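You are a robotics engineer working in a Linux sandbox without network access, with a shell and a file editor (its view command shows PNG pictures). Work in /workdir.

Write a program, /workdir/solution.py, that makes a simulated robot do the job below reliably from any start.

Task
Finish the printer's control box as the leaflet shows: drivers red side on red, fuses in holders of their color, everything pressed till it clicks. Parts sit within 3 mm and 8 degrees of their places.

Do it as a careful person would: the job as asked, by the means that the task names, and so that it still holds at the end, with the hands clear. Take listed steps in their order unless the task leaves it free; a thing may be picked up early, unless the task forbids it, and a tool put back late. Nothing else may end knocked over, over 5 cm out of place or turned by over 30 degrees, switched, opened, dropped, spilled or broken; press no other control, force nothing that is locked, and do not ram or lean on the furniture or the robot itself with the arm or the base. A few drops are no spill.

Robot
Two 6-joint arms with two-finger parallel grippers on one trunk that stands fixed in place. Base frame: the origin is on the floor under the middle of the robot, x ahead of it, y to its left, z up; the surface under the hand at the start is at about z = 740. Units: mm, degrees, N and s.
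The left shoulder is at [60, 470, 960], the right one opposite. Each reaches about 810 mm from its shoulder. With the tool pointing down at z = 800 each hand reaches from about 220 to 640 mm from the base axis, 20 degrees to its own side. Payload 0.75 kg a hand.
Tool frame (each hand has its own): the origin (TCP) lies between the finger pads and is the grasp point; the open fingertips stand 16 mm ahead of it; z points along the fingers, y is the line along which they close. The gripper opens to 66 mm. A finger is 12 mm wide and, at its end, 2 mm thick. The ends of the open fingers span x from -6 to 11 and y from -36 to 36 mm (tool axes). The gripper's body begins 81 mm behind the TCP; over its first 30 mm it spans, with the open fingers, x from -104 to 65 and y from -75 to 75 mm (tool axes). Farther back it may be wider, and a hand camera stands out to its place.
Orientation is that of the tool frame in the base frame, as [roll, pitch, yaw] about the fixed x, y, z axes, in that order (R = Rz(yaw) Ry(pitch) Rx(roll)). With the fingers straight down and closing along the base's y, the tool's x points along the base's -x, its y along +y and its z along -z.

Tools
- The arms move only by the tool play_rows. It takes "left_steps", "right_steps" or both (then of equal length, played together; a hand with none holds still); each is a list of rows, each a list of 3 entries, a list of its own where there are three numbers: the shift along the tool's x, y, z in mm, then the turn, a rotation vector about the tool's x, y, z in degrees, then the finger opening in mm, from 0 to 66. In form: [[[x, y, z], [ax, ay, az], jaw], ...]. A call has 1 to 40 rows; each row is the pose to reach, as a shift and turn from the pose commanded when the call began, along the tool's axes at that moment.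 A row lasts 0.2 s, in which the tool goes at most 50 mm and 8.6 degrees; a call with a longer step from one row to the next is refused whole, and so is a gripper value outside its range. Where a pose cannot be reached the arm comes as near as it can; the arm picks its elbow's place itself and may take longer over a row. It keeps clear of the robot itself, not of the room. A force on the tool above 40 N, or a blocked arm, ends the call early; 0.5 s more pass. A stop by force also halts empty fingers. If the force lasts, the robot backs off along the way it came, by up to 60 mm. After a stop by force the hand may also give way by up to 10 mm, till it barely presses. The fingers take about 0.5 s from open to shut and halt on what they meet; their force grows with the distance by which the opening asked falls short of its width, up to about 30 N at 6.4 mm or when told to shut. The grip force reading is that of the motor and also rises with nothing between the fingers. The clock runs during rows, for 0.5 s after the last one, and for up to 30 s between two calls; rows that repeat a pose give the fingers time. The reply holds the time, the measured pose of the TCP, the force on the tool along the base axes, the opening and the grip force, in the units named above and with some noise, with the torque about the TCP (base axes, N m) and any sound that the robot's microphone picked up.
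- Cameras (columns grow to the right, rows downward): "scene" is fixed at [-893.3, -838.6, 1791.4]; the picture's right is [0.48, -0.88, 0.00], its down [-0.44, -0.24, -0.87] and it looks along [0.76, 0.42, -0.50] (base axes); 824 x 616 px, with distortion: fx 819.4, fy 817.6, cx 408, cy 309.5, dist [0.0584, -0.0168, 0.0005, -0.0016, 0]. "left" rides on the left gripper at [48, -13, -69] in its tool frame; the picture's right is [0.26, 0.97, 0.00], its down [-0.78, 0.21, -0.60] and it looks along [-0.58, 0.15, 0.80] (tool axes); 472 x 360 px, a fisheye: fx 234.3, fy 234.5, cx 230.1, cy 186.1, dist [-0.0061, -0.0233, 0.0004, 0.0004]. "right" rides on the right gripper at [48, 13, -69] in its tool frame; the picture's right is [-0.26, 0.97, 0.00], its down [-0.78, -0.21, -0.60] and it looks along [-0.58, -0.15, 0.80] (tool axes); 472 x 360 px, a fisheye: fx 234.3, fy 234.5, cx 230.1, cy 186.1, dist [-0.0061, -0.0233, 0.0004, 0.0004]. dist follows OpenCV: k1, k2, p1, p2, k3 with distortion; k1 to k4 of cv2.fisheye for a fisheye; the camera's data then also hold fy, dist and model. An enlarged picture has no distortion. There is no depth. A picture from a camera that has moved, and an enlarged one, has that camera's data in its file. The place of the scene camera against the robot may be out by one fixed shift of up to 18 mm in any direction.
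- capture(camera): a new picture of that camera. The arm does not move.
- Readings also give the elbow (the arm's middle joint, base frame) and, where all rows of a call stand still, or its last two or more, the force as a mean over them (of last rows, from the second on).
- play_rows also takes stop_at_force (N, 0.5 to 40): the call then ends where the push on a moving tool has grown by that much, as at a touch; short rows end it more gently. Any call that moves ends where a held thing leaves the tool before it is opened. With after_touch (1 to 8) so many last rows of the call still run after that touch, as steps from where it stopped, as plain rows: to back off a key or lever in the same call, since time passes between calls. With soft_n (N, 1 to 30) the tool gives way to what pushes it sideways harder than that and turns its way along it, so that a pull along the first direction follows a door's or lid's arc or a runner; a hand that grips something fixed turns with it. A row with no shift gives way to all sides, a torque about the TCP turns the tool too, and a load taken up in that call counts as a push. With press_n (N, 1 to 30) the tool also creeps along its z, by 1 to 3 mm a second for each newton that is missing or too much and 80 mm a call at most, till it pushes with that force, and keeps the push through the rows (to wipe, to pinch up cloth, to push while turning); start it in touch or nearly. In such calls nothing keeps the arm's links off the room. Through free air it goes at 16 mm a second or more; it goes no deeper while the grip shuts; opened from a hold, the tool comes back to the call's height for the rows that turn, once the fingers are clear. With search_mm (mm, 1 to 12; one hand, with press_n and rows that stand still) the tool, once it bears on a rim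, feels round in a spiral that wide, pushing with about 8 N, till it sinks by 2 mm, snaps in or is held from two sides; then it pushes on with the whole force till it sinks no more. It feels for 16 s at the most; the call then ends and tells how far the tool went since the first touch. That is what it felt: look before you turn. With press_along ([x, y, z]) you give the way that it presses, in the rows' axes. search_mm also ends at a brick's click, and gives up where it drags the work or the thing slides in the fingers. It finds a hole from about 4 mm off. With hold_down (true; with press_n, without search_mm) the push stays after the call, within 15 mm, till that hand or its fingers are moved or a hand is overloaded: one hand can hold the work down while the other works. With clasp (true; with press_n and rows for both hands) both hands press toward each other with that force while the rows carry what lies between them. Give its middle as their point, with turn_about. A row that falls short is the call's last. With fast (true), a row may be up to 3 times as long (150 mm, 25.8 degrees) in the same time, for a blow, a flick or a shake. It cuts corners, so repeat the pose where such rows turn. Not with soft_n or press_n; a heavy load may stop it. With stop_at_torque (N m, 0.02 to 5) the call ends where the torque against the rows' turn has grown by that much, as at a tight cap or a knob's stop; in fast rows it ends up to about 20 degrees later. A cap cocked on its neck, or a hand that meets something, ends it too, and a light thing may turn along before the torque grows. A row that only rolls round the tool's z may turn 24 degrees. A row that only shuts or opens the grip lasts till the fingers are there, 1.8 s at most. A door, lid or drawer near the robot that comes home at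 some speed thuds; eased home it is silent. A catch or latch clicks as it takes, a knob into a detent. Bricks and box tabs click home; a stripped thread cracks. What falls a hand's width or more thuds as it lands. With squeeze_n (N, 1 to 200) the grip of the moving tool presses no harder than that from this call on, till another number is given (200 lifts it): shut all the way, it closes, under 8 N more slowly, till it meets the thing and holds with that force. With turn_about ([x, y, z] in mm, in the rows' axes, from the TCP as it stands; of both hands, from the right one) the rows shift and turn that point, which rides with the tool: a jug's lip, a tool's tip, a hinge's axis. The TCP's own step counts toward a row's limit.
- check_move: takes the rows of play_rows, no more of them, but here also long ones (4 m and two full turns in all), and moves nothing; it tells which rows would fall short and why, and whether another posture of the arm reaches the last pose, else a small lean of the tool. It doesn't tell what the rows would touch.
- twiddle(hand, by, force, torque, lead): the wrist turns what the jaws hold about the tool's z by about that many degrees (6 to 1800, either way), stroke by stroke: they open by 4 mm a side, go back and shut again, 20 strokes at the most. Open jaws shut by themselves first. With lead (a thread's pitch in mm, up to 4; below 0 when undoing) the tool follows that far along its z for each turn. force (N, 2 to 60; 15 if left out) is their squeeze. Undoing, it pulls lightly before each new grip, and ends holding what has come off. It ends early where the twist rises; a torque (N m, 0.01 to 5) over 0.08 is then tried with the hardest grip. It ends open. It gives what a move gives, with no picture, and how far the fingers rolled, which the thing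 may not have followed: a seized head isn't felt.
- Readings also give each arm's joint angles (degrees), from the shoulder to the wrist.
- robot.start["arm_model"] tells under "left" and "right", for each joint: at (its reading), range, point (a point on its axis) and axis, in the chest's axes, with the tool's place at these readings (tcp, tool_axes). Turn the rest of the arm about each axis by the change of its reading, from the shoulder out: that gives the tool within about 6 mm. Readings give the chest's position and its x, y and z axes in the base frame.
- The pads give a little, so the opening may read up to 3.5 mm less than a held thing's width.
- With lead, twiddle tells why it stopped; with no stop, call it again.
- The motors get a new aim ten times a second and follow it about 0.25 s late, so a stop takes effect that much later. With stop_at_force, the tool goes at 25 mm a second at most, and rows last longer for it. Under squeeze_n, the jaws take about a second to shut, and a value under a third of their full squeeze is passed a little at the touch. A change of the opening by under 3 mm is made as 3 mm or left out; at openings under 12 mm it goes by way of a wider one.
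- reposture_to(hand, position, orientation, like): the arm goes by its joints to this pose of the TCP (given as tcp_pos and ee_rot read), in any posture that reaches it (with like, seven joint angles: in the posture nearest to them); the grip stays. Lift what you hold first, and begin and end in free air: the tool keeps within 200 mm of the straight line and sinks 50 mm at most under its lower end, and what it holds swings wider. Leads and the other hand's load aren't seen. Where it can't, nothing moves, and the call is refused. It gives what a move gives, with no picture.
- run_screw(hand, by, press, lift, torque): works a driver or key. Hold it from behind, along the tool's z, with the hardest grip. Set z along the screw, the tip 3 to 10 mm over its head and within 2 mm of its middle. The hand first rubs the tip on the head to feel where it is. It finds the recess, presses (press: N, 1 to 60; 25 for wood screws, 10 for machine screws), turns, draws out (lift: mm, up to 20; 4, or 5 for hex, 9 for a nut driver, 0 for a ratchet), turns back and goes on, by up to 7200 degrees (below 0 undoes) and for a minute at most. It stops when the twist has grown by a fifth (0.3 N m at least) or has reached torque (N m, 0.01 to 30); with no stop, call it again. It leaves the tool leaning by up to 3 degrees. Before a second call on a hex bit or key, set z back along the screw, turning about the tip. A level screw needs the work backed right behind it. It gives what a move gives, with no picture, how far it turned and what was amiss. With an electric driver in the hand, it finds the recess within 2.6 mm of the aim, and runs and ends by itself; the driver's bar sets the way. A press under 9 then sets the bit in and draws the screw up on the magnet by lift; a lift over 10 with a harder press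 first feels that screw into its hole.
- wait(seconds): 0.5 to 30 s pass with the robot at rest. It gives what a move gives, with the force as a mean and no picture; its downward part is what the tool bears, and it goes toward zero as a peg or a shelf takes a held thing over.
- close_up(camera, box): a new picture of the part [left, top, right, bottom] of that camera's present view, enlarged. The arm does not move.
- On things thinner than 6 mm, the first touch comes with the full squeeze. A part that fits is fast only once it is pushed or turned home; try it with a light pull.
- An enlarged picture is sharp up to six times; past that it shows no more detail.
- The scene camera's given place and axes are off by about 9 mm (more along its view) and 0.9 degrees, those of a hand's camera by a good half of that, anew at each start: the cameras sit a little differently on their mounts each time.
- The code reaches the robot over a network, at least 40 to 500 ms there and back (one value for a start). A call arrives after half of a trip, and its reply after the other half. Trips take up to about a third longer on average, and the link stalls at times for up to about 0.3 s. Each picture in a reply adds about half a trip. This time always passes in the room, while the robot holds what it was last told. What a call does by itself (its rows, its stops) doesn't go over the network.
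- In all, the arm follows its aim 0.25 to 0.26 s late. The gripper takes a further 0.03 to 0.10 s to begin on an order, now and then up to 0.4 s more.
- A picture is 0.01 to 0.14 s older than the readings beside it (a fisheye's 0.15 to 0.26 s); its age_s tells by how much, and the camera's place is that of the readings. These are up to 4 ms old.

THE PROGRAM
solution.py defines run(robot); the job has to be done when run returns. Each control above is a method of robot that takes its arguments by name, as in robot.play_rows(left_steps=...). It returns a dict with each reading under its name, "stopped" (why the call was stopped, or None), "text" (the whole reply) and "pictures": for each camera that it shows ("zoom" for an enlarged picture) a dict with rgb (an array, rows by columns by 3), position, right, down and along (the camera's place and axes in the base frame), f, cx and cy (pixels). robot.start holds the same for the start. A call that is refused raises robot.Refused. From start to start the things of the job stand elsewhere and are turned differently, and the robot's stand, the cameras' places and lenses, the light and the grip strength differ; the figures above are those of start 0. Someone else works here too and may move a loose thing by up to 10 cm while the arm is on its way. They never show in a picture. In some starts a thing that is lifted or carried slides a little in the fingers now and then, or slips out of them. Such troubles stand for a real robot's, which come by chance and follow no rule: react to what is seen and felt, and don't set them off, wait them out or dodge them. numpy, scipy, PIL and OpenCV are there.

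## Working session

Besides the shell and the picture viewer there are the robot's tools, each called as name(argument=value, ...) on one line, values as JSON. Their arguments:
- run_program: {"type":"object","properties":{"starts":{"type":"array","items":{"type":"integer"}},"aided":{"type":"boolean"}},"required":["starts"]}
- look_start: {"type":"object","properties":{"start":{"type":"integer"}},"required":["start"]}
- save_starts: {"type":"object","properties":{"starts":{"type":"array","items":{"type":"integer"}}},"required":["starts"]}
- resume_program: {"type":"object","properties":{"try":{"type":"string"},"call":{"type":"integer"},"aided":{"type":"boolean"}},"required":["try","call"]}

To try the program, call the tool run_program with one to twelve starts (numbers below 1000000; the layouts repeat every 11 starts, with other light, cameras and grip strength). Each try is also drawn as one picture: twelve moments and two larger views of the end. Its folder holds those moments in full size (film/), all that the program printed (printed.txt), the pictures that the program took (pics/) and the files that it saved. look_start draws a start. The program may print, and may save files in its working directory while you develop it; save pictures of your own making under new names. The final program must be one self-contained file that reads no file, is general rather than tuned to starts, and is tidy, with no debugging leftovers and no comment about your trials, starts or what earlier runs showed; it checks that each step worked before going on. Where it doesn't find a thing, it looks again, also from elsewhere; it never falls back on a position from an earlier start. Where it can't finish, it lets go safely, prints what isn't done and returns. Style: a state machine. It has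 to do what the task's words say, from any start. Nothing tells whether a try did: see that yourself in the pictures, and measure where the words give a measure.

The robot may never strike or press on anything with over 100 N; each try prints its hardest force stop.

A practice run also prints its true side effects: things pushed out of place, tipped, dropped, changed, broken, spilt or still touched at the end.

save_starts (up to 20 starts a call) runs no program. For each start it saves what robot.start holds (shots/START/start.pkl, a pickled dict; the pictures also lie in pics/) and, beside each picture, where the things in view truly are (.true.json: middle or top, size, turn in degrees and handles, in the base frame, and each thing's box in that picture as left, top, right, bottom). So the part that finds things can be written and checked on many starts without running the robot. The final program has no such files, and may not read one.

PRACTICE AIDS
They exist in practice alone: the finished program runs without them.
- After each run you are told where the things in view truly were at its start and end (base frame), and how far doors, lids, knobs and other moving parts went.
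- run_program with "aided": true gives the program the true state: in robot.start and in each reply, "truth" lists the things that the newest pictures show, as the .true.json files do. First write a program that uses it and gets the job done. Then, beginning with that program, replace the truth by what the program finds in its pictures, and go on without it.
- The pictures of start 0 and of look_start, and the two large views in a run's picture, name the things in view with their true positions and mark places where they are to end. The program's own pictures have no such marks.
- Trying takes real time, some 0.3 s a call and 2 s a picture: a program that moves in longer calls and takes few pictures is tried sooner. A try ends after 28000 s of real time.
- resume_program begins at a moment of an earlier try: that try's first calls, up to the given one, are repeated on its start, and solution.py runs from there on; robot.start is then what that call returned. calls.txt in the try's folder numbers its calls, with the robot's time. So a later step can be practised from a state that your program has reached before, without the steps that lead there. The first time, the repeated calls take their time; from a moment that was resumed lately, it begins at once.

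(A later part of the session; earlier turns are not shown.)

```bash
cd /workdir; ls runs | tail -5; ls runs/053* | head -40; cat src/g_job.py
```

```text
053_start178
053_start179
053_start180
053_start181
053_start182
runs/053_start171:
calls.txt
film
film.png
pics
printed.txt
solution.py

runs/053_start172:
calls.txt
film
film.png
pics
printed.txt
solution.py

runs/053_start173:
calls.txt
film
film.png
pics
printed.txt
solution.py

runs/053_start174:
calls.txt
film
film.png
pics
printed.txt
solution.py

runs/053_start175:
calls.txt
film
film.png
pics
printed.txt
solution.py

# ---------------------------------------------------------------------------------------------
# The job, as a state machine: each state is a method that does one step and names the next
# ---------------------------------------------------------------------------------------------

SEEN = 0.44         # the least agreement at which a model counts as found in a picture
LOOSE = (3, 3, 3, 5, 5, 5)                  # how far a fit may stray, along and about each axis
FLAT = (1.5, 1.5, 0.1, 0.05, 0.05, 0.7)     # the same for a thing that can only slide
UPRIGHT = (0.1, 0.1, 3, 0.5, 0.5, 0.3)      # and for one that can only rise
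TROUBLES_A_STEP = 25                        # after which a step is given up
TABLE_GRID = lattice(np.arange(185, FULL_DEPTH, 2.5), np.arange(-620, 620, 2.5), [0]).reshape(496, -1, 3)
DECK_GRID = lattice(np.arange(-96, 96, 1.5), np.arange(-66, 66, 1.5), [0]).reshape(88, -1, 3)
NEAR_GRID = lattice(np.arange(-72, 73, 6), np.arange(-72, 73, 6), [TABLE + 30]).reshape(25, -1, 3)
TUMBLED = [turn(*vector) for vector in Rotation.random(900, 0).as_rotvec(degrees=True)]
LOOKOUTS = [(480, 60, 15), (290, 60, 0), (300, 330, 0), (520, 330, 15)]    # x, y to the arm's side, tilt


class Job:
    def __init__(self, robot):
        self.link = Link(robot)
        self.hands = Hand(self.link, "left"), Hand(self.link, "right")
        self.bench = Bench()
        self.planner = Planner(self.bench, self.hands)
        self.calibrated = False
        self.clue = None        # where a thing was last seen that is now missed
        self.grasp = None       # the grasp under way
        self.slide = None       # by how much the box is to be slid
        self.discord = 0 * UP   # by how much the fitter and the helper differ on where the box is
        self.seat = None        # where on the box the part in the fitter's hand belongs
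        self.standing = False   # whether it stood there already when it was gripped
        self.troubles = 0       # since the last step was done; each new grasp counts as half of one
        self.retries = 0        # with the same part in hand
        self.skipped = []
        self.firm = []          # the steps that were pressed again since the last click, and were home already

    def run(self):
        state = self.wake
        while state:
            state = self.advance(state)
        undone = [kind.name for kind, _ in self.skipped + self.bench.steps]
        print(f"Not fitted: {', '.join(undone)}." if undone else "The control box is finished.")

    def advance(self, state):
        try:
            return state()
        except Trouble as trouble:
            print(f"{state.__name__}: {trouble}")
            self.troubles += 1
            self.planner.unrest = 0.1 + 0.4 * min(self.troubles, 8)
            if self.troubles < 2 * TROUBLES_A_STEP:
                return self.recover
            return self.finish if self.troubles < 2 * TROUBLES_A_STEP + 5 else None

    # Moving about

    @property
    def holder(self):
        """The hand that carries something."""
        return next((hand for hand in (self.planner.fitter, self.planner.helper) if hand.load), None)

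    def go(self, hand, goal, jaw=66):
        """Travel to a pose, and set the fingers there if they are empty."""
        if goal is None:
            raise Trouble(f"no place for the {hand.side} hand")
        hand.play(self.planner.route(hand, goal), None if hand.load else jaw, rest=3)
        hand.settle()

    def park(self, hand):
        if length(hand.pose[:3, 3] - hand.home[:3, 3]) > 40:
            self.go(hand, hand.home)

    def go_alone(self, hand, goal, jaw=66):
        self.park(self.planner.other(hand))
        self.go(hand, goal, jaw)

    def close_on(self, grasp, goal):
        """Go in from a little way back and shut the fingers; they must meet what was expected."""
        hand, width = grasp.hand, grasp.grip.width
        on_box = grasp.thing in self.bench.things and self.bench.bears(grasp.thing.shape, grasp.thing.pose)
        for back in (20, 5) if on_box else (20,):
            hand.line_up(backed(goal, back), goal[:3, 2], 0.9)
        hand.glide(goal)
        short = gap(hand.pose, goal)[2]
        if short > 1 + on_box:
            hand.glide(goal)
            if gap(hand.pose, goal)[2] > max(short - 0.6, 1):
                hand.relax()
        hand.grip(0, FULL_SQUEEZE if grasp.use == "fit" else grasp.thing.kind.squeeze)
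        least, most = (0.5 * width, grasp.opening - 2) if grasp.use == "move" else (0.75 * width - 1, 1.15 * width + 2)
        if on_box:
            most = width + 2    # any wider, and the fingers have caught one of the box's own fittings
        if not least < hand.width < most:
            raise Trouble(f"the {hand.side} hand closed to {hand.width:.1f} mm, not {width:.1f} mm")

    def lift(self, hand):
        """Raise what was just gripped. If it stays down on the box, the fingers have caught the box too."""
        thing, height = hand.load, hand.pose[2, 3]
        hand.draw(35 * UP)
        if hand.pose[2, 3] < height + 10 and self.bench.bears(thing.shape, thing.pose):
            hand.relax()
            self.let_go(hand, 8)
            self.bench.add(thing)
            self.lose(thing, "does not come up")
        self.measure_hold(hand)

    def let_go(self, hand, spare=13):
        """Open the fingers clear of what they hold, and draw the hand back."""
        hand.load = None
        hand.grip(hand.width + spare)
        hand.draw(-STANDOFF * hand.pose[:3, 2])

    # Looking

    def screens(self, hand, *without):
        return self.bench.scene(*without) + self.bench.fixtures + self.planner.other(hand).solids(without=without)

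    def missing(self):
        return self.bench.missing(*{hand.load for hand in self.hands if hand.load})

    def identify(self, view, thing, slack):
        """The best pose for a thing near its present one, at rest or leaning, and how well that agrees."""
        shape, others = thing.shape, [] if thing.kind is BOX_KIND else self.bench.scene(thing)

        def room(pose):
            return clearance(solid_hull(shape, pose), others) if others else np.inf

        def guesses(attitudes, count):
            return [pose for guess in likely_poses(shape, view, thing.middle, slack, attitudes, count)
                    for pose in landings(shape, guess, view.eye, others)
                    if room(pose) > -4.5 and view.exposure(shape, pose) > 0.4]

        def judged(poses, spread, doubt=0.0):
            if not poses:
                return thing.pose, 0
            pose, score = recognise(shape, view, poses, spread)
            sunk = min(room(pose), clearance(solid_hull(shape, pose), [TABLE_TOP])) < -4.5
            if (sunk and not shape.large) or self.bench.is_fitted(thing.kind, pose):
                return pose, 0
            return pose, score * min(2 * view.exposure(shape, pose), 1) - doubt

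        if shape.large:
            spread = LOOSE if self.calibrated else np.multiply(LOOSE, (4, 4, 4, 1, 1, 1))
            pose = judged(guesses(thing.kind.attitudes, 4), spread)[0]
            return judged([pose, pose @ turn(z=180)], spread)
        found = [judged(guesses(thing.kind.attitudes, 8), LOOSE)]
        if found[0][1] < SEEN + 0.3 and room(thing.pose) < slack:
            leaning = [pose for pose in guesses(TUMBLED, 14) if room(pose) < 3]
            found.append(judged(leaning, (3, 3, 3, 12, 12, 12), 0.04))
        pose, score = max(found, key=lambda one: one[1])
        return thing.kind.right_way(pose, [view], 0) if score > SEEN else pose, score

    def examine(self, hand, thing):
        """Take a close look at a likely place, and note the thing if it is there."""
        size = thing.shape.radius
        view = hand.close_up(thing.middle, 1.3 * size + 12, self.screens(hand))
        pose, score = self.identify(view, thing, 0.4 * size + 6)
        if score > SEEN:
            thing.pose = self.bench.surfaced(thing.shape, pose, view.eye)
            self.bench.add(thing)

    def scan_table(self, hand, kinds):
        """Take an overview, and examine each patch that has the colours of something missing."""
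        overview = hand.overview()
        for kind in kinds:
            shape = self.bench.assembly() if kind is BOX_KIND else kind.shape
            grid = TABLE_GRID + (0, 0, TABLE + shape.middle[2])
            bare = cv2.erode(uncovered(self.screens(hand), overview.eye, grid).astype(np.uint8), np.ones((5, 5))) > 0
            evidence = overview.evidence(grid)[[PAINT[paint] for paint in self.bench.paints(kind)]].max(0)
            evidence *= (bare | (kind is COVER_KIND)) & (length(grid - overview.eye) < 400 + 2 * shape.radius)
            for point in peaks(evidence, grid, shape.radius, 1 if shape.large else 4 if kind is DRIVER_KIND else 2):
                if kind not in self.missing():
                    break
                thing, viewer = Thing(kind, shift(*point - shape.middle), shape), hand
                if shape.large:
                    rough = likely_poses(shape, overview, point, 0.7 * shape.radius, kind.attitudes, 1)[0]
                    thing.pose = landings(shape, rough, overview.eye, [])[0]
                    viewer, pose = self.best_lookout(thing.top)
                    self.go_alone(viewer, pose)
                self.examine(viewer, thing)

    def scan_box(self, hand, kinds):
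        """Look for small parts that have fallen into the box or onto it."""
        box = self.bench.box
        view = self.inspect(hand, box).behind(box.shape, box.pose)
        grid = carry(box.pose, DECK_GRID + (0, 0, self.bench.deck + 7))
        for kind in kinds:
            evidence = view.evidence(grid)[[PAINT[paint] for paint in kind.paints]].max(0)
            for point in peaks(evidence, grid, kind.shape.radius, 5):
                if kind in self.missing():
                    self.examine(hand, Thing(kind, shift(*point - kind.shape.middle), kind.shape))

    def lookouts(self, hand):
        return [shift(x, y * hand.outward, TABLE + 250) @ pointing(0, tilt) for x, y, tilt in LOOKOUTS]

    def lookouts_on(self, targets):
        """For each hand, the free and nearer first, a pose from which it looks down on these points, or None."""
        span = length(np.ptp(targets, axis=0))
        for hand in sorted(self.hands, key=lambda hand: (bool(hand.load), length(targets.mean(0) - hand.shoulder))):
            yield hand, self.planner.vantage(hand, targets, (140 + span, 220 + span), (-10, 45), lambda p: 8 * p[2, 2])

    def best_lookout(self, targets):
        return next((pair for pair in self.lookouts_on(targets) if pair[1] is not None), (self.hands[0], None))

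    def search_plan(self, small):
        """(scan, hand, pose) for each look: where the thing was last, all over the table, then from other sides."""
        around, box = lattice((-35, 35), (-35, 35), [TABLE + 60]), self.bench.box
        if self.clue is not None:
            looks = [(self.scan_table, around + self.clue * (1, 1, 0))]
            if small and box:
                looks.insert(int(length((self.clue - box.middle)[:2]) > 100), (self.scan_box, box.top))
            for pair in zip(*(self.lookouts_on(targets) for _, targets in looks)):
                yield from ((scan, *lookout) for (scan, _), lookout in zip(looks, pair))
        yield from ((self.scan_table, hand, pose) for hand in self.hands[::-1] for pose in self.lookouts(hand))
        for point in lattice((620, 420, 270), (0, -230, 230, -450, 450), [0]):
            yield self.scan_table, *self.best_lookout(around + point)

    def lose(self, thing, reason):
        """Give up where a thing was believed to be, so that it is looked for anew."""
        self.bench.miss(thing)
        self.clue = thing.middle
        raise Trouble(f"the {thing.kind.name} {reason}")

    def look_out(self, hand, point):
        """Before the hand goes down on a place, see that nothing large has been moved there."""
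        load = [(hand.load.shape, hand.pose @ hand.hold)] if hand.load else []
        view, grid = hand.overview(self.screens(hand) + load), NEAR_GRID + point * (1, 1, 0)
        evidence = view.evidence(grid) * uncovered(self.bench.scene(), view.eye, grid)
        for thing in self.bench.all(COVER_KIND) + self.bench.all(BOX_KIND):
            lead = evidence[PAINT[self.bench.paints(thing.kind)[0]]] - evidence[PAINT["black"]].clip(0)
            if cv2.erode(lead, np.ones((3, 3))).max() > 0.5:
                self.lose(thing, "has come in the way")

    def inspect(self, hand, thing, slack=10):
        """Measure anew where a thing lies; it may have been moved, or have fallen over. Gives the view."""
        shape, kind = thing.shape, thing.kind
        view = hand.close_up(thing.middle, shape.radius + slack + 3, self.screens(hand, thing))
        known, swing = (levelled(thing.pose), 0.5) if kind is BOX_KIND else (thing.pose, 4)
        pose, score = follow(shape, known, view, slack, swing)
        as_expected = length(gap(known, pose)) < 6 if shape.large else self.bench.seat_under(kind, pose) is not None
        pose, score = kind.right_way(pose, [view]), score + (0.15 if as_expected else 0.03)
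        if score < SEEN + 0.27 * (not shape.large):
            pose, score = max((pose, score), self.identify(view, thing, slack), key=lambda found: found[1])
        if score < SEEN or self.bench.is_fitted(kind, pose):
            self.lose(thing, "is not where it was")
        thing.pose = self.bench.surfaced(shape, pose, view.eye)
        return view

    def measure_hold(self, hand):
        """See how the load sits in the fingers."""
        shape, pose = hand.load.shape, hand.pose @ hand.hold
        view = hand.close_up(carry(pose, shape.middle), shape.radius + 9, self.screens(hand))
        swings = [hand.pose @ turn(y=pitch) @ turn(z=yaw) @ hand.hold
                  for pitch in range(-40, 41, 10) for yaw in (0, -15, 15)]
        if shape.large:
            swings = [turn(z=yaw) @ pose for yaw in range(-36, 37, 6)]
        pose, score = follow(shape, pose, view, 6 + shape.radius / 15, 4, swings)
        if score > SEEN - 0.1:
            hand.hold = inverse(hand.pose) @ hand.load.kind.right_way(pose, [view])

    def sight_part(self, part):
        """Find the box in both hands' pictures, and then a small part in the two together."""
        box = self.bench.box
        centre = (part.pose[:3, 3] + (box.pose @ self.seat)[:3, 3]) / 2
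        views = [hand.close_up(centre, 75 if part.kind is KNOB_KIND else 48, self.screens(hand, box, part))
                 for hand in (self.planner.fitter, self.planner.helper)]
< truncated lines 310-391 >
...d.joints(pose) - q) for q in visited] + [110]) / 15

            while len(sightings) < wanted and len(visited) < 7:
                self.go_alone(hand, self.planner.vantage(hand, box.top, (230, 400), (-10, 42), sameness))
                visited.append(hand.angles)
                view = hand.close_up(box.middle, box.shape.radius + 30, self.screens(hand, box))
                pose, score = follow(box.shape, box.pose, view, 45)
                if score > SEEN - 0.05:
                    sightings.append((hand, hand.angles, inverse(hand.pose) @ pose))
                    box.pose, misfits = calibrate_arms(self.hands, sightings)
        agreed = Counter(sighting[0] for sighting, misfit in zip(sightings, misfits) if misfit < 5)
        self.calibrated = all(agreed[hand] >= 3 for hand in self.hands)
        if not self.calibrated:
            self.bench.miss(box)
            raise Trouble("the sightings of the box don't agree")
        return self.search

    def choose(self):
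        """Decide how to go on."""
        bench = self.bench
        if bench.steps and self.troubles > TROUBLES_A_STEP:
            self.skipped.append(bench.steps.pop(0))
            self.troubles = 0
        if self.link.catches < len(bench.fitted) and bench.box:
            return self.set_down if self.holder else self.audit
        if not bench.steps or (self.skipped and bench.steps[0][0] in (COVER_KIND, KNOB_KIND)):
            return self.finish
        if not self.calibrated or not bench.box or not self.parts() or self.clue is not None:
            return self.search
        if self.holder is None:
            self.retries = 0
            return self.plan
        self.retries += 1
        if self.holder.load in self.parts() and self.grasp.use != "move":
            if self.holder is self.planner.fitter and self.retries <= 3:
                return self.offer
            if self.holder is self.planner.helper and self.retries <= 1:
                return self.hand_over
        return self.set_down

    def audit(self):
        """Fewer catches hold than parts were fitted: take up the step again whose part is gone, or stands highest."""
        bench, box = self.bench, self.bench.box
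        hand, pose = self.best_lookout(box.top)
        self.go_alone(hand, pose)
        self.inspect(hand, box, 25)
        doubts = []
        for step in bench.fitted:
            (kind, seat), rest = step, bench.assembly(step)
            if any(step is other for other in self.firm) or (bench.closed and kind not in (COVER_KIND, KNOB_KIND)):
                continue
            view = hand.close_up((box.pose @ seat)[:3, 3], kind.shape.radius + 30, self.screens(hand, box))
            pose = follow(rest, box.pose, view.behind(kind.shape, box.pose @ seat), 4, 0.5)[0]
            guesses = [pose @ seat @ shift(z=kind.snug + z) for z in (0, 2)]
            found, score = best_fit(kind.shape, pose @ seat, guesses, [view.behind(rest, pose)], UPRIGHT)
            doubts.append((score < SEEN, gap(pose @ seat, found)[2] - 10 * score, step))
        if not doubts:
            print("A catch was heard to let go, but all that can be seen is home.")
            self.link.catches = len(bench.fitted)
            return self.choose
        gone, _, step = max(doubts, key=lambda doubt: doubt[:2])
        part = Thing(step[0], box.pose @ step[1] @ shift(z=step[0].snug), step[0].shape)
        bench.unfit(step)
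        bench.add(part)
        if gone:
            self.lose(part, "has left its seat")
        return self.choose

    def parts(self):
        """The parts, lying or held, that would do for the present step."""
        things = self.bench.things + [hand.load for hand in self.hands if hand.load]
        return [thing for thing in things if thing.kind in [kind for kind, _ in self.bench.steps[:1]]]

    def plan(self):
        """Decide what to take hold of: the box if it is out of reach, what is in its way, or the next part."""
        planner, box = self.planner, self.bench.box
        parts = [part for part in self.parts() if part.middle[2] > TABLE + BOARD_TOP] or self.parts()
        self.troubles += 0.5
        if self.grasp is None or (planner.too_far() and planner.slide()[1] is None):
            planner.assign_roles()
        self.slide = planner.slide()[1] if planner.too_far() else None
        if self.slide is None:
            self.grasp = planner.next_grasp(parts)
        elif blockers := planner.in_the_way(self.slide):
            options = [planner.grasp(hand, thing, "move") for hand in self.hands for thing in blockers]
            self.grasp = min(options, key=lambda option: option[0])[1]
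        else:
            self.grasp = planner.grasp(planner.fitter, box, "pull", self.leverage)[1]
        if self.grasp is None:
            self.lose(parts[0], "can't be got at")
        return self.pick

    def make_room(self):
        """A part that can't be seen or gripped may lie close behind the box, so slide the box off a little."""
        planner = self.planner
        self.slide = planner.slide(least=50)[1]
        if self.slide is None or planner.in_the_way(self.slide):
            return self.choose
        self.grasp = planner.grasp(planner.fitter, self.bench.box, "pull", self.leverage)[1]
        return self.pick if self.grasp else self.choose

    def leverage(self, grasp):
        """A handle that is off the line through the box's middle would twist the box."""
        if grasp.use != "pull":
            return 0
        return abs(np.cross(grasp.pose[:3, 3] - grasp.thing.middle, unit(self.slide))[2]) / 6

    def pick(self):
        """Look at the thing from close by, and grip it."""
        hand, thing, use = self.grasp.hand, self.grasp.thing, self.grasp.use

        def detour(grasp):
            way = gap(hand.pose, backed(grasp.pose, STANDOFF))
            return min(length(way[:3]) / 10 + length(way[3:]) / 8, 4)

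        self.go_alone(hand, backed(self.grasp.pose, STANDOFF), self.grasp.opening)
        if self.bench.bears(thing.shape, thing.pose):
            self.inspect(hand, self.bench.box)
        self.inspect(hand, thing)
        self.look_out(hand, self.grasp.pose[:3, 3])
        grasp = self.planner.grasp(hand, thing, use, lambda grasp: detour(grasp) + self.leverage(grasp))[1]
        if grasp is None:
            raise Trouble(f"the {thing.kind.name} can't be gripped as it lies")
        if detour(grasp) >= 4:
            self.go(hand, backed(grasp.pose, STANDOFF), grasp.opening)
        self.grasp, hand.jaw = grasp, grasp.opening
        self.close_on(grasp, grasp.pose)
        hold = inverse(hand.pose) @ grasp.pose @ grasp.hold
        hand.hold = shift(y=-carry(hold, grasp.grip.centre)[1]) @ hold
        if use == "pull":
            return self.pull
        self.bench.things.remove(thing)
        hand.load, hand.held_width = thing, hand.width
        if use != "fit" or self.bench.seat_under(thing.kind, thing.pose) is None:
            self.lift(hand)
        return {"fit": self.offer, "pass": self.hand_over, "move": self.set_down}[use]

    def pull(self):
        """Slide the box over the table."""
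        hand, box = self.planner.fitter, self.bench.box
        hand.draw(self.slide, force=12)
        hand.relax()
        box.pose = hand.pose @ hand.hold
        self.let_go(hand, self.grasp.opening - hand.width)
        self.inspect(hand, box, 25)
        return self.choose

    def set_down(self):
        """Put the load on a free spot, from where it can be taken well."""
        hand = self.holder
        thing = hand.load
        goal = self.planner.spot(hand, () if self.slide is None else self.planner.track(self.slide))
        self.go_alone(hand, None if goal is None else shift(z=HOVER) @ goal)
        self.measure_hold(hand)
        self.look_out(hand, goal[:3, 3])
        goal = on_table(thing.shape, goal @ hand.hold) @ inverse(hand.hold)
        hand.line_up(shift(z=12) @ goal, -UP, 2, 2)
        hand.glide(shift(z=-1.5) @ goal, 3)
        hand.relax()
        thing.pose = hand.pose @ hand.hold
        self.bench.add(thing)
        self.let_go(hand)
        self.inspect(hand, thing, 15)
        return self.choose

    def hand_over(self):
        """The helper holds the part out, and the fitter takes it by its top."""
        fitter, helper = self.planner.fitter, self.planner.helper
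        part, meeting = helper.load, self.planner.meeting(helper)
        if meeting is None:
            raise Trouble(f"the {part.kind.name} can't be handed over as it is held")
        giver, grasp = meeting
        self.go_alone(helper, giver)
        self.go(fitter, backed(helper.pose @ helper.hold @ grasp.pose, STANDOFF), grasp.opening)
        pose = helper.pose @ helper.hold
        view = fitter.close_up(carry(pose, part.shape.middle), part.shape.radius + 14, self.screens(fitter, part))
        pose, score = follow(part.shape, pose, view, 10)
        if score < SEEN - 0.1:
            raise Trouble(f"the fitter can't make out the {part.kind.name}")
        self.close_on(grasp, pose @ grasp.pose)
        hold = inverse(fitter.pose) @ pose
        fitter.load, fitter.held_width = part, fitter.width
        fitter.hold = shift(y=-carry(hold, grasp.grip.centre)[1]) @ hold
        self.let_go(helper, 10)
        self.measure_hold(fitter)
        self.retries = 0
        return self.offer if carry(fitter.hold, grasp.grip.centre)[2] < 1.5 else self.set_down

    def offer(self):
        """Bring the part over its seat, and the helper's camera beside it."""
        planner, box = self.planner, self.bench.box
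        fitter, helper, part = planner.fitter, planner.helper, planner.fitter.load
        part.pose = fitter.pose @ fitter.hold
        self.seat = self.bench.seat_under(part.kind, part.pose)
        self.standing, self.link.clicked = self.seat is not None, False
        if not self.standing:
            cost, self.seat = planner.seating(part, fitter.hold)
            if not np.isfinite(cost):
                raise Trouble(f"the {part.kind.name} can't reach its seat as it is held")
            lift = max(SHAFT_TOP + 18 - self.seat[2, 3], 85 * part.shape.large)
            self.go_alone(fitter, shift(z=lift) @ box.pose @ self.seat @ inverse(fitter.hold))
        self.go(helper, planner.watch(part, box.pose @ self.seat))
        if not (self.standing and part.shape.large):
            self.inspect(helper, box, 12)
        return self.align

    def align(self):
        """Line the part up just above its seat, and lower it in; lift it again if it doesn't go."""
        fitter, box, part = self.planner.fitter, self.bench.box, self.planner.fitter.load
        kind = part.kind
        if self.standing:
            if self.stays_in(self.measure_seating(part)):
                return self.press
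            self.standing = False
        elif kind is COVER_KIND:
            self.measure_seating(part)
        for attempt in range(9):
            goal = box.pose @ shift(z=kind.entry + (3 if attempt else 11)) @ self.seat @ inverse(fitter.hold)
            fitter.line_up(goal, -UP, 0.6 * kind.play if attempt else 2.5)
            miss = self.measure_seating(part)
            off = length(miss[:2]) + np.radians(abs(miss[5])) * min(part.shape.radius, 60) * 0.5
            if off < 0.85 * kind.play and length(miss[3:5]) < 2.5 and miss[2] < kind.entry + 7 and self.enter(miss[2]):
                return self.press
        raise Trouble(f"the {kind.name} can't be lined up")

    def enter(self, height):
        """Lower the part by feel, and wiggle it if it catches on the rim. Tells whether it is in."""
        fitter, box, part = self.planner.fitter, self.bench.box, self.planner.fitter.load
        snug = part.kind.snug
        fitter.glide(shift(z=snug - 1.2 - height) @ fitter.pose, 2)
        miss = self.measure_seating(part)
        if miss[2] > snug + 1 and length(miss[:2]) < 2 * part.kind.play:
            start, (x, y) = fitter.angles, (box.pose @ self.seat)[:3, :2].T
            floor = fitter.pose[2, 3] + snug - 0.3 - miss[2]
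            for way in (-unit(miss[0] * x + miss[1] * y), x, -x, y, -y):
                fitter.push(start, 6, 1.5 * way)
                if fitter.pose[2, 3] < floor:
                    break
            fitter.relax()
            miss = self.measure_seating(part)
        return self.stays_in(miss)

    def stays_in(self, miss):
        """Leave the part where it is if it has gone in as far as its catch, or else lift it off."""
        fitter, kind = self.planner.fitter, self.planner.fitter.load.kind
        inside = self.link.clicked or (miss[2] < kind.snug + 1.2 and length(miss[:2]) < kind.play + 0.5)
        if not inside:
            fitter.draw(15 * UP)
        return inside

    def press(self):
        """Press harder and harder till it clicks."""
        fitter, part = self.planner.fitter, self.planner.fitter.load
        start = fitter.angles
        for force in (10, 16, 22, 28, 33, 38):
            fitter.push(start, force)
            if self.link.clicked:
                break
        fitter.relax()
        if not self.link.clicked and not self.standing:
            raise Trouble(f"the {part.kind.name} did not click")
        return self.release

    def release(self):
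        """Let go, and see that the part has stayed home; from then on it belongs to the box."""
        fitter, bench, part = self.planner.fitter, self.bench, self.planner.fitter.load
        part.pose = bench.box.pose @ self.seat
        bench.add(part)
        self.let_go(fitter)
        height = self.measure_seating(part)[2]
        if height > 0.55 * part.kind.snug + 1.3 * self.link.clicked:
            raise Trouble(f"the {part.kind.name} stands {height:.1f} mm above its seat")
        self.firm = [] if self.link.clicked else self.firm + bench.steps[:1]
        bench.fit(part)
        self.troubles, self.planner.unrest = 0, 0.1
        return self.choose

    def recover(self):
        """After a trouble: see what the hands still hold, get them clear, and go on from there."""
        self.link.call("wait", seconds=1.0)
        for hand in self.hands:
            if hand.slipped:
                self.clue, hand.load = carry(hand.pose @ hand.hold, hand.load.shape.middle), None
        if all(hand.load for hand in self.hands):
            self.planner.helper.load = None
        for hand in self.hands:
            if hand.load is None and hand.jaw == 0 and hand.width > 1:
                self.let_go(hand)
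            elif clearance(hand.bulk(hand.angles), self.bench.obstacles() + [TABLE_TOP]) < 12:
                hand.draw(30 * UP)
            hand.settle()
        if self.holder:
            self.measure_hold(self.holder)
        return self.choose

    def finish(self):
        """Put down what is still held, and take the hands away."""
        if self.holder:
            self.set_down()
        for hand in self.hands:
            self.park(hand)


def run(robot):
    Job(robot).run()
```

```bash
cd /workdir; cat src/e_bench.py | head -150
```

```text
# ---------------------------------------------------------------------------------------------
# The things of the job
# ---------------------------------------------------------------------------------------------

X, Y, Z = np.eye(3)


@dataclass(eq=False)
class Grip:
    """A way to take hold of a thing, in its own frame."""
    centre: tuple       # the point between the pads
    axis: np.ndarray    # the line along which they close
    width: float
    depth: float        # how far the fingertips reach past the centre
    firm: bool = True   # fit for handing over, and not only for a short carry

    def from_above(self):
        """The two hand poses that take this grip along the thing's own vertical."""
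        return [shift(*self.centre) @ pointing(heading(self.axis) + side) @ shift(z=self.depth) for side in (90, -90)]


@dataclass(eq=False)
class Kind:
    name: str
    shape: Shape
    paints: tuple           # the colours that give it away from afar
    rests: tuple            # the attitudes in which it can lie
    grips: tuple = ()       # for picking it up
    fitting: tuple = ()     # for pressing it home
    placings: tuple = ()    # how to set it down so that it comes to lie well, if not just at rest
    twin: np.ndarray = None     # the turn after which it looks much the same, but doesn't fit
    turns: tuple = (0,)     # about its vertical, under which it fits as well
    entry: float = 0.0      # how far above its seat it begins to go in
    play: float = 0.0       # how far off it may be there
    snug: float = 0.0       # how far above its seat the catch begins to resist
    squeeze: float = FULL_SQUEEZE   # for picking it up; a flat part springs out of a hard grip

    def attitudes(self):
        return [turn(z=yaw) @ rest for rest in self.rests for yaw in range(0, 360, 12)]

    def right_way(self, pose, views, margin=0.03):
        """A pose found in these views, or its look-alike if they speak for that."""
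        return pose if self.twin is None else likelier(self.shape, pose, self.twin, views, margin)


BOX_KIND = Kind("box", BOX, ("green",), (turn(),), grips=(
    *(Grip((x, y, 53), Y, depth, 3) for x, y, _, depth, _, _ in FITTINGS if y == DRIVER_SEATS[0][1]),
    *(Grip((x, y, 53), X, 16.85, 3) for x, y, _ in DRIVER_SEATS),
    *(Grip((x, -31, 53), Y, 23.6, 3) for x in (-50, -33, -16)),
    Grip((-33, -31, 53), X, 53.6, 3)))
DRIVER_KIND = Kind(
    "driver", DRIVER, ("black", "white", "red", "gold"),
    (turn(y=-103.6), turn(y=103.6), turn(x=104), turn(x=-104), turn(), turn(x=180)),
    grips=(Grip((0, 0, 2.3), Y, 20.4, 7), Grip((0, 0, 2.3), X, 15.2, 7), Grip((0, 0, 5.8), Z, 22.6, 7, False)),
    fitting=(Grip((0, 0, 12), X, 9, 3.5), Grip((0, 0, 12), Y, 14, 3.5)),
    twin=turn(z=180), entry=5.5, play=1.0, snug=1.2)
FLAT_FUSE, STANDING_FUSE = turn(y=-88), (turn(x=180), turn(), turn(x=90))
FUSE_KINDS = {
    paint: Kind(
        f"{paint} fuse", shape, (paint,), (FLAT_FUSE, *STANDING_FUSE),
        grips=(Grip((0, 0, 4), Y, 18.4, 3), Grip((0, 0, 4), X, 4.9, 4), Grip((0, 0, 3), Z, 19.2, 3, False)),
        fitting=(Grip((0, 0, 8), X, 5.9, 4),),
        placings=(FLAT_FUSE, *(turn(y=lean) @ rest for rest in STANDING_FUSE for lean in (-35, 35))),
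        twin=shift(z=12.6) @ turn(x=180), turns=(0, 180), entry=6.6, play=1.3, snug=4.2, squeeze=9)
    for paint, shape in FUSES.items()
}
COVER_KIND = Kind(
    "cover", COVER, ("teal",), (turn(),),
    grips=(Grip((0, 3, 49), Y, 30, 6, False),), fitting=(Grip((0, 3, 49), Y, 30, 7),),
    entry=12, play=1.5, snug=4)
KNOB_GRIPS = tuple(Grip((0, 0, 9), turn(z=yaw)[:3, 0], 24.4, 4) for yaw in range(0, 180, 30))
KNOB_KIND = Kind(
    "knob", KNOB, ("orange",), (turn(), turn(x=180), turn(x=90)),
    grips=(*KNOB_GRIPS, Grip((0, 0, 9), Z, 18, 5, False)), fitting=KNOB_GRIPS,
    twin=shift(z=18) @ turn(x=180), turns=tuple(range(0, 360, 20)), entry=9, play=1.3, snug=2.5)
RACK_KIND = Kind("rack", RACK, ("white",), (turn(),))

# The leaflet's steps in their order: what goes where on the box.
STEPS = [
    *((DRIVER_KIND, shift(*seat)) for seat in DRIVER_SEATS),
    *((FUSE_KINDS[paint], shift(*seat)) for paint, seat in FUSE_SEATS.items()),
    (COVER_KIND, shift(*COVER_SEAT)),
    (KNOB_KIND, shift(*SHAFT, COVER_TOP + 1)),
]


class Thing:
    def __init__(self, kind, pose, shape):
        self.kind, self.pose, self.shape = kind, pose, shape

    @property
    def middle(self):
        return carry(self.pose, self.shape.middle)

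    @property
    def top(self):
        """Four points just above the thing."""
        low, high = self.shape.corners.min(0), self.shape.corners.max(0)
        return carry(self.pose, lattice(*0.7 * np.c_[low, high][:2], [min(high[2], 60) + 2]))


class Bench:
    """What is known to lie on the table, and the steps that are left."""

    def __init__(self):
        self.things, self.steps = [], list(STEPS)
        self.fitted = []        # the steps that are done
        self.missed = []        # things that were not found again, to be kept clear of till they are
        self.depth = FREE_DEPTH     # how far out to look and to reach

    def all(self, kind):
        return [thing for thing in self.things if thing.kind is kind]

    @property
    def box(self):
        return next(iter(self.all(BOX_KIND)), None)

    @property
    def closed(self):
        return any(kind is COVER_KIND for kind, _ in self.fitted)

    @property
    def deck(self):
        """The height of the face on which a thing comes to lie that falls on the box."""
        return COVER_TOP if self.closed else BOARD_TOP

    @property
    def fixtures(self):
        return [STAND, (FAR_END, shift(self.depth, 0, TABLE) @ turn(y=15))]

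    def bears(self, shape, pose):
        """Whether a small part at this pose lies on the box."""
        if shape.large or not self.box:
            return False
        x, y, z = carry(inverse(self.box.pose) @ pose, shape.middle)
        return abs(x) < 93 and abs(y) < 63 and z > self.deck - 6

    def surfaced(self, shape, pose, eye):
        """A part that seems sunk into the box is truly nearer to the eye. Gives its pose there."""
        if not self.bears(shape, pose):
            return pose
        sunk = self.box.pose[2, 3] + self.deck - carry(pose, shape.corners)[:, 2].min()
        back = eye - carry(pose, shape.middle)
        return shift(*back * np.clip(sunk, 0, 5) / back[2]) @ pose

    def assembly(self, without=None):
        """The shape of the box with the parts that are fitted."""
        return Shape(BOX.solids + [(carry(step[1], rings), paint) for step in self.fitted if step is not without
                                   for rings, paint in step[0].shape.solids])
```

View /workdir/runs/053_start177/film.png

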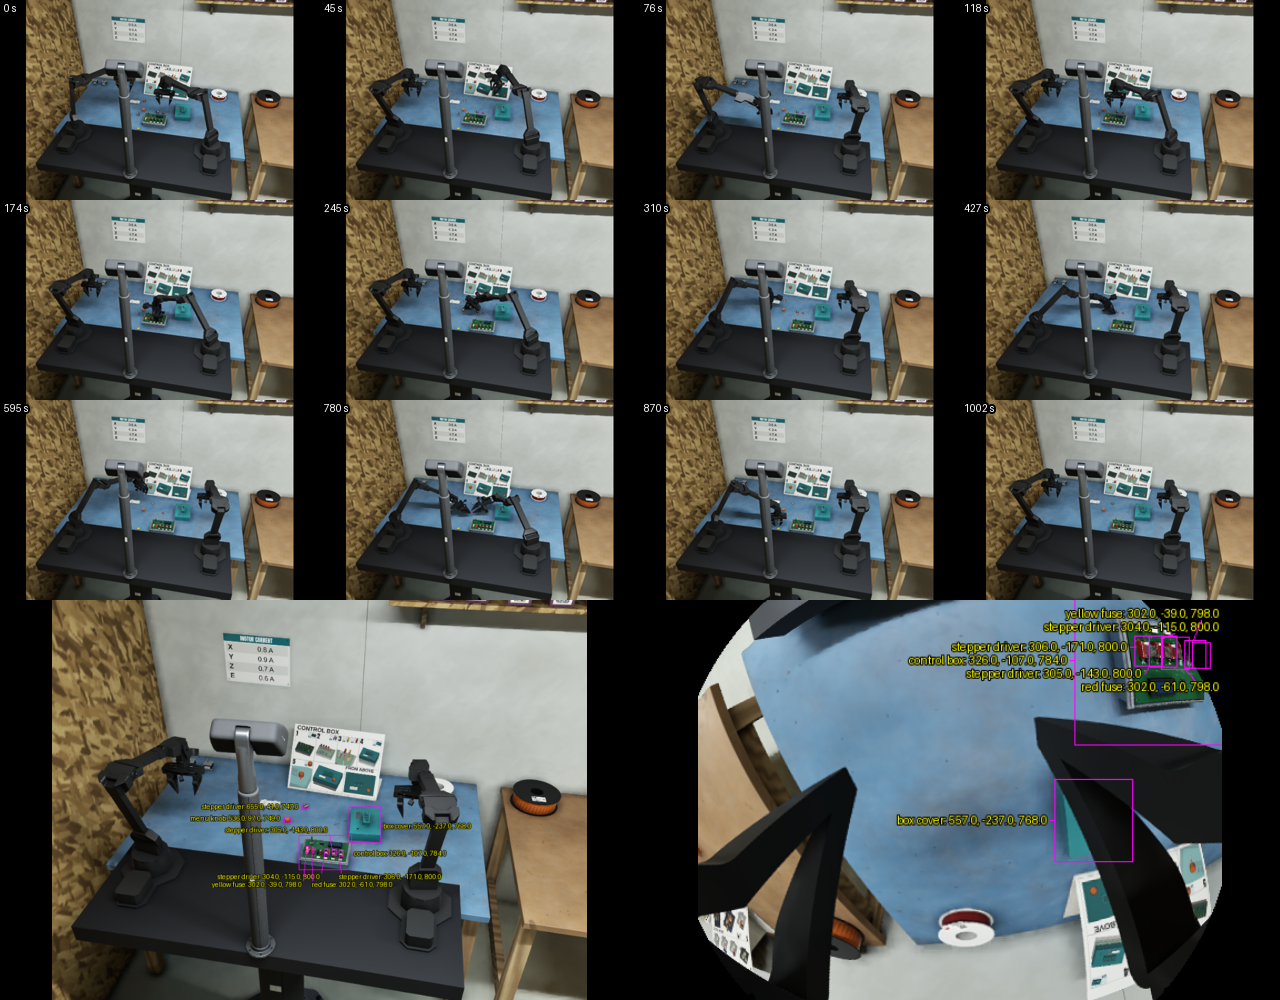

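```bash
cd /workdir; cat runs/053_start177/printed.txt | head -40; head -120 runs/053_start177/calls.txt | cut -c1-200; ls runs/053_start177/pics | head -100
```

```text
pick: the left hand closed to 0.0 mm, not 22.6 mm
pick: the driver is not where it was
plan: the driver can't be got at
plan: the driver can't be got at
plan: the driver can't be got at
plan: the driver can't be got at
plan: the driver can't be got at
plan: the driver can't be got at
plan: the driver can't be got at
plan: the driver can't be got at
plan: the driver can't be got at
plan: the driver can't be got at
plan: the driver can't be got at
plan: the driver can't be got at
plan: the driver can't be got at
plan: the driver can't be got at
plan: the driver can't be got at
Not fitted: driver, cover, knob.
1 0.9 s reposture_to
2 1.9 s reposture_to
3 5.5 s play_rows
4 8.7 s play_rows
5 8.9 s capture
6 12.4 s play_rows
7 15.2 s play_rows
8 15.4 s capture
9 19.4 s play_rows
10 19.6 s capture
11 22.6 s play_rows
12 22.9 s capture
13 26.5 s play_rows
14 26.8 s close_up
15 30.6 s play_rows
16 30.9 s close_up
17 36.3 s play_rows
18 36.7 s close_up
19 45.0 s play_rows
20 45.3 s close_up
21 53.4 s play_rows
22 53.7 s close_up
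23 58.6 s play_rows
24 62.6 s play_rows
25 62.9 s close_up
26 68.1 s play_rows
27 68.4 s close_up
28 75.6 s play_rows
29 75.9 s close_up
30 84.1 s play_rows
31 84.4 s close_up
32 91.0 s play_rows
33 95.4 s play_rows
34 95.7 s capture
35 99.3 s play_rows
36 99.6 s close_up
37 103.8 s play_rows
38 104.0 s capture
39 104.6 s close_up
40 105.6 s close_up
41 106.8 s close_up
42 108.1 s close_up
43 109.5 s close_up
44 110.9 s close_up
45 112.5 s close_up
46 118.5 s play_rows
47 118.8 s capture
48 119.4 s close_up
49 120.6 s close_up
50 121.9 s close_up
51 123.2 s close_up
52 124.5 s close_up
53 128.3 s play_rows
54 128.5 s capture
55 129.2 s close_up
56 130.4 s close_up
57 131.8 s close_up
58 133.1 s close_up
59 136.1 s play_rows
60 136.4 s capture
61 139.5 s play_rows
62 143.9 s play_rows
63 144.2 s capture
64 144.8 s close_up
65 146.2 s close_up
66 152.7 s play_rows
67 158.1 s play_rows
68 158.3 s close_up
69 159.3 s capture
70 163.8 s play_rows
71 167.0 s play_rows
72 170.0 s play_rows
73 172.0 s play_rows
74 173.9 s play_rows
75 177.5 s play_rows
76 178.9 s play_rows
77 180.9 s play_rows
78 183.3 s play_rows
79 183.6 s close_up
80 190.0 s play_rows
81 195.1 s play_rows
82 195.4 s close_up
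83 196.3 s capture
84 199.4 s play_rows
85 202.6 s play_rows
86 204.5 s play_rows
87 206.5 s play_rows
88 208.8 s play_rows
89 209.1 s close_up
90 218.4 s play_rows
91 223.2 s play_rows
92 223.4 s close_up
93 227.1 s play_rows
94 230.1 s play_rows
95 232.0 s play_rows
96 234.0 s play_rows
97 235.8 s play_rows
98 238.2 s play_rows
99 238.4 s close_up
100 245.5 s play_rows
101 249.5 s play_rows
102 255.1 s play_rows
103 255.3 s close_up
104 259.0 s play_rows
105 261.9 s play_rows
106 262.2 s close_up
107 262.6 s close_up
108 267.7 s play_rows
109 267.9 s close_up
110 268.3 s close_up
111 272.6 s play_rows
112 272.9 s close_up
113 273.4 s close_up
114 277.1 s play_rows
115 278.7 s play_rows
116 280.2 s play_rows
117 281.9 s play_rows
118 283.4 s play_rows
119 285.0 s play_rows
120 285.3 s close_up
000_left.json
000_left.png
000_right.json
000_right.png
000_scene.json
000_scene.png
006_left.json
006_left.png
010_right.json
010_right.png
013_right.json
013_right.png
015_right.json
015_right.png
018_zoom.json
018_zoom.png
020_zoom.json
020_zoom.png
023_zoom.json
023_zoom.png
026_zoom.json
026_zoom.png
029_zoom.json
029_zoom.png
033_zoom.json
033_zoom.png
036_zoom.json
036_zoom.png
039_zoom.json
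039_zoom.png
042_zoom.json
042_zoom.png
046_right.json
046_right.png
049_zoom.json
049_zoom.png
051_right.json
051_right.png
052_zoom.json
052_zoom.png
054_zoom.json
054_zoom.png
055_zoom.json
055_zoom.png
056_zoom.json
056_zoom.png
057_zoom.json
057_zoom.png
058_zoom.json
058_zoom.png
060_zoom.json
060_zoom.png
063_right.json
063_right.png
064_zoom.json
064_zoom.png
065_zoom.json
065_zoom.png
066_zoom.json
066_zoom.png
067_zoom.json
067_zoom.png
068_zoom.json
068_zoom.png
071_right.json
071_right.png
072_zoom.json
072_zoom.png
073_zoom.json
073_zoom.png
074_zoom.json
074_zoom.png
075_zoom.json
075_zoom.png
078_right.json
078_right.png
082_left.json
082_left.png
083_zoom.json
083_zoom.png
084_zoom.json
084_zoom.png
088_zoom.json
088_zoom.png
089_right.json
089_right.png
102_zoom.json
102_zoom.png
106_zoom.json
106_zoom.png
107_left.json
107_left.png
114_zoom.json
114_zoom.png
118_zoom.json
118_zoom.png
126_zoom.json
126_zoom.png
131_zoom.json
131_zoom.png
```

```bash
cd /workdir; sed -n 140,330p runs/053_start177/calls.txt | cut -c1-60 | paste - - - - ; ls runs/053_start177/pics | grep png | sed -n 50,140p | paste - - - - - - -; cat runs/053_start177/pics/126_zoom.json; ls dev
```

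```text
140 333.1 s close_up	141 336.9 s play_rows	142 339.9 s play_rows	143 342.8 s play_rows
144 344.8 s play_rows	145 346.8 s play_rows	146 348.8 s play_rows	147 351.2 s play_rows
148 351.4 s close_up	149 359.3 s play_rows	150 364.3 s play_rows	151 371.3 s play_rows
152 371.6 s close_up	153 375.5 s play_rows	154 375.8 s close_up	155 376.2 s close_up
156 381.8 s play_rows	157 384.9 s play_rows	158 387.8 s play_rows	159 388.1 s close_up
160 388.5 s close_up	161 393.2 s play_rows	162 393.5 s close_up	163 393.9 s close_up
164 397.9 s play_rows	165 399.5 s play_rows	166 401.1 s play_rows	167 402.4 s play_rows
168 405.3 s play_rows	169 407.6 s play_rows	170 407.9 s close_up	171 408.3 s close_up
172 414.6 s play_rows	173 422.9 s play_rows	174 423.2 s close_up	175 424.2 s capture
176 427.4 s play_rows	177 430.3 s play_rows	178 433.3 s play_rows	179 436.3 s play_rows
180 438.3 s play_rows	181 440.3 s play_rows	182 442.5 s play_rows	183 442.8 s close_up
184 449.6 s play_rows	185 455.1 s play_rows	186 455.3 s close_up	187 459.1 s play_rows
188 462.1 s play_rows	189 465.0 s play_rows	190 467.2 s play_rows	191 469.2 s play_rows
192 471.0 s play_rows	193 473.4 s play_rows	194 473.6 s close_up	195 482.5 s play_rows
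196 487.8 s play_rows	197 493.8 s play_rows	198 494.0 s close_up	199 498.1 s play_rows
200 498.3 s close_up	201 498.7 s close_up	202 505.2 s play_rows	203 508.2 s play_rows
204 508.5 s close_up	205 508.9 s close_up	206 514.7 s play_rows	207 515.0 s close_up
208 515.3 s close_up	209 520.2 s play_rows	210 521.8 s play_rows	211 523.2 s play_rows
212 525.2 s play_rows	213 527.5 s play_rows	214 527.8 s close_up	215 528.2 s close_up
216 535.8 s play_rows	217 542.1 s play_rows	218 542.4 s close_up	219 544.7 s capture
220 548.1 s play_rows	221 551.1 s play_rows	222 554.1 s play_rows	223 557.0 s play_rows
224 559.0 s play_rows	225 561.0 s play_rows	226 562.7 s wait	227 564.7 s play_rows
228 567.5 s play_rows	229 567.7 s close_up	230 572.3 s wait	231 576.5 s play_rows
232 576.8 s capture	233 577.6 s close_up	234 581.1 s wait	235 583.4 s play_rows
236 583.6 s capture	237 584.3 s close_up	238 588.1 s wait	239 590.1 s play_rows
240 590.3 s capture	241 591.1 s close_up	242 594.7 s wait	243 597.3 s play_rows
244 597.5 s capture	245 598.3 s close_up	246 601.9 s wait	247 605.1 s play_rows
248 605.4 s capture	249 606.1 s close_up	250 609.6 s wait	251 611.8 s play_rows
252 612.0 s capture	253 612.8 s close_up	254 616.4 s wait	255 619.1 s play_rows
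256 619.4 s capture	257 620.2 s close_up	258 623.8 s wait	259 625.9 s play_rows
260 626.2 s capture	261 626.9 s close_up	262 630.2 s wait	263 632.2 s play_rows
264 632.4 s capture	265 633.2 s close_up	266 636.6 s wait	267 638.8 s play_rows
268 639.1 s capture	269 639.9 s close_up	270 643.5 s wait	271 646.5 s play_rows
272 646.7 s capture	273 647.5 s close_up	274 651.2 s wait	275 654.4 s play_rows
276 654.7 s capture	277 655.4 s close_up	278 659.0 s wait	279 661.8 s play_rows
280 662.1 s capture	281 662.9 s close_up	282 666.5 s wait	283 669.2 s play_rows
284 669.5 s capture	285 670.2 s close_up	286 673.8 s wait	287 675.8 s play_rows
288 676.0 s capture	289 676.8 s close_up	290 680.3 s wait	291 685.5 s play_rows
292 690.8 s play_rows	293 691.1 s close_up	294 692.0 s capture	295 695.4 s play_rows
296 698.4 s play_rows	297 701.3 s play_rows	298 703.3 s play_rows	299 704.6 s play_rows
300 706.0 s play_rows	301 708.8 s play_rows	302 711.0 s play_rows	303 711.2 s close_up
304 717.3 s play_rows	305 717.6 s close_up	306 718.6 s capture	307 721.7 s play_rows
308 724.9 s play_rows	309 726.6 s play_rows	310 728.2 s play_rows	311 730.2 s play_rows
312 732.6 s play_rows	313 732.9 s close_up	314 740.0 s play_rows	315 745.3 s play_rows
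316 745.6 s close_up	317 746.5 s capture	318 749.8 s play_rows	319 752.7 s play_rows
320 755.7 s play_rows	321 757.7 s play_rows	322 759.1 s play_rows	323 760.5 s play_rows
324 763.2 s play_rows	325 765.4 s play_rows	326 765.7 s close_up	327 770.3 s play_rows
328 776.3 s play_rows	329 776.6 s close_up	330 780.5 s play_rows	
131_zoom.png	135_zoom.png	136_zoom.png	138_zoom.png	139_zoom.png	142_zoom.png	143_zoom.png
150_zoom.png	151_zoom.png	158_zoom.png	159_zoom.png	163_zoom.png	164_left.png	169_zoom.png
173_zoom.png	182_zoom.png	187_zoom.png	189_zoom.png	190_zoom.png	195_zoom.png	196_zoom.png
198_zoom.png	199_zoom.png	207_zoom.png	208_zoom.png	211_zoom.png	212_left.png	221_zoom.png
225_zoom.png	233_zoom.png	238_zoom.png	240_zoom.png	241_zoom.png	245_zoom.png	246_zoom.png
248_zoom.png	249_zoom.png	255_zoom.png	256_zoom.png	260_zoom.png	261_left.png	272_zoom.png
275_left.png	276_zoom.png	279_left.png	280_zoom.png	283_left.png	284_zoom.png	288_left.png
289_zoom.png	292_left.png	293_zoom.png	296_left.png	297_zoom.png	300_left.png	301_zoom.png
304_left.png	306_zoom.png	309_left.png	310_zoom.png	313_left.png	314_zoom.png	317_left.png
318_zoom.png	321_left.png	322_zoom.png	326_left.png	327_zoom.png	330_left.png	331_zoom.png
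334_left.png	335_zoom.png	339_zoom.png	340_right.png	350_zoom.png	352_zoom.png	353_right.png
360_zoom.png	364_zoom.png	365_left.png	374_zoom.png	377_zoom.png	384_zoom.png	388_zoom.png
390_zoom.png	391_zoom.png	393_zoom.png	394_zoom.png	397_zoom.png	398_zoom.png	405_zoom.png
{"position": [368.2, 7.5, 910.0], "right": [0.1372, 0.6309, 0.7636], "down": [0.7231, -0.5907, 0.3581], "along": [0.6771, 0.503, -0.5372], "f": 742.3, "cx": 290.6, "cy": 418.8, "age_s": 0.201}__pycache__
arm2.py
base.py
c1.py
c2.py
c3.py
c4.py
c5.py
c6.py
c7.py
cal.py
dbg.py
e1.py
ed.py
exp.py
fake.py
hand.py
kin.py
mk.sh
mont.py
ov.py
plansim.py
prog.py
reachmap.py
rim.py
rim2.py
sh.py
shapes.py
sum.sh
t1.py
t2.py
t3.py
t4.py
t5.py
t_51.py
t_aud.py
t_bare.py
t_box.py
t_cal.py
t_cal2.py
t_insp.py
t_pad.py
t_rest.py
t_twin.py
t_twin2.py
vis.py
wrap.py
```

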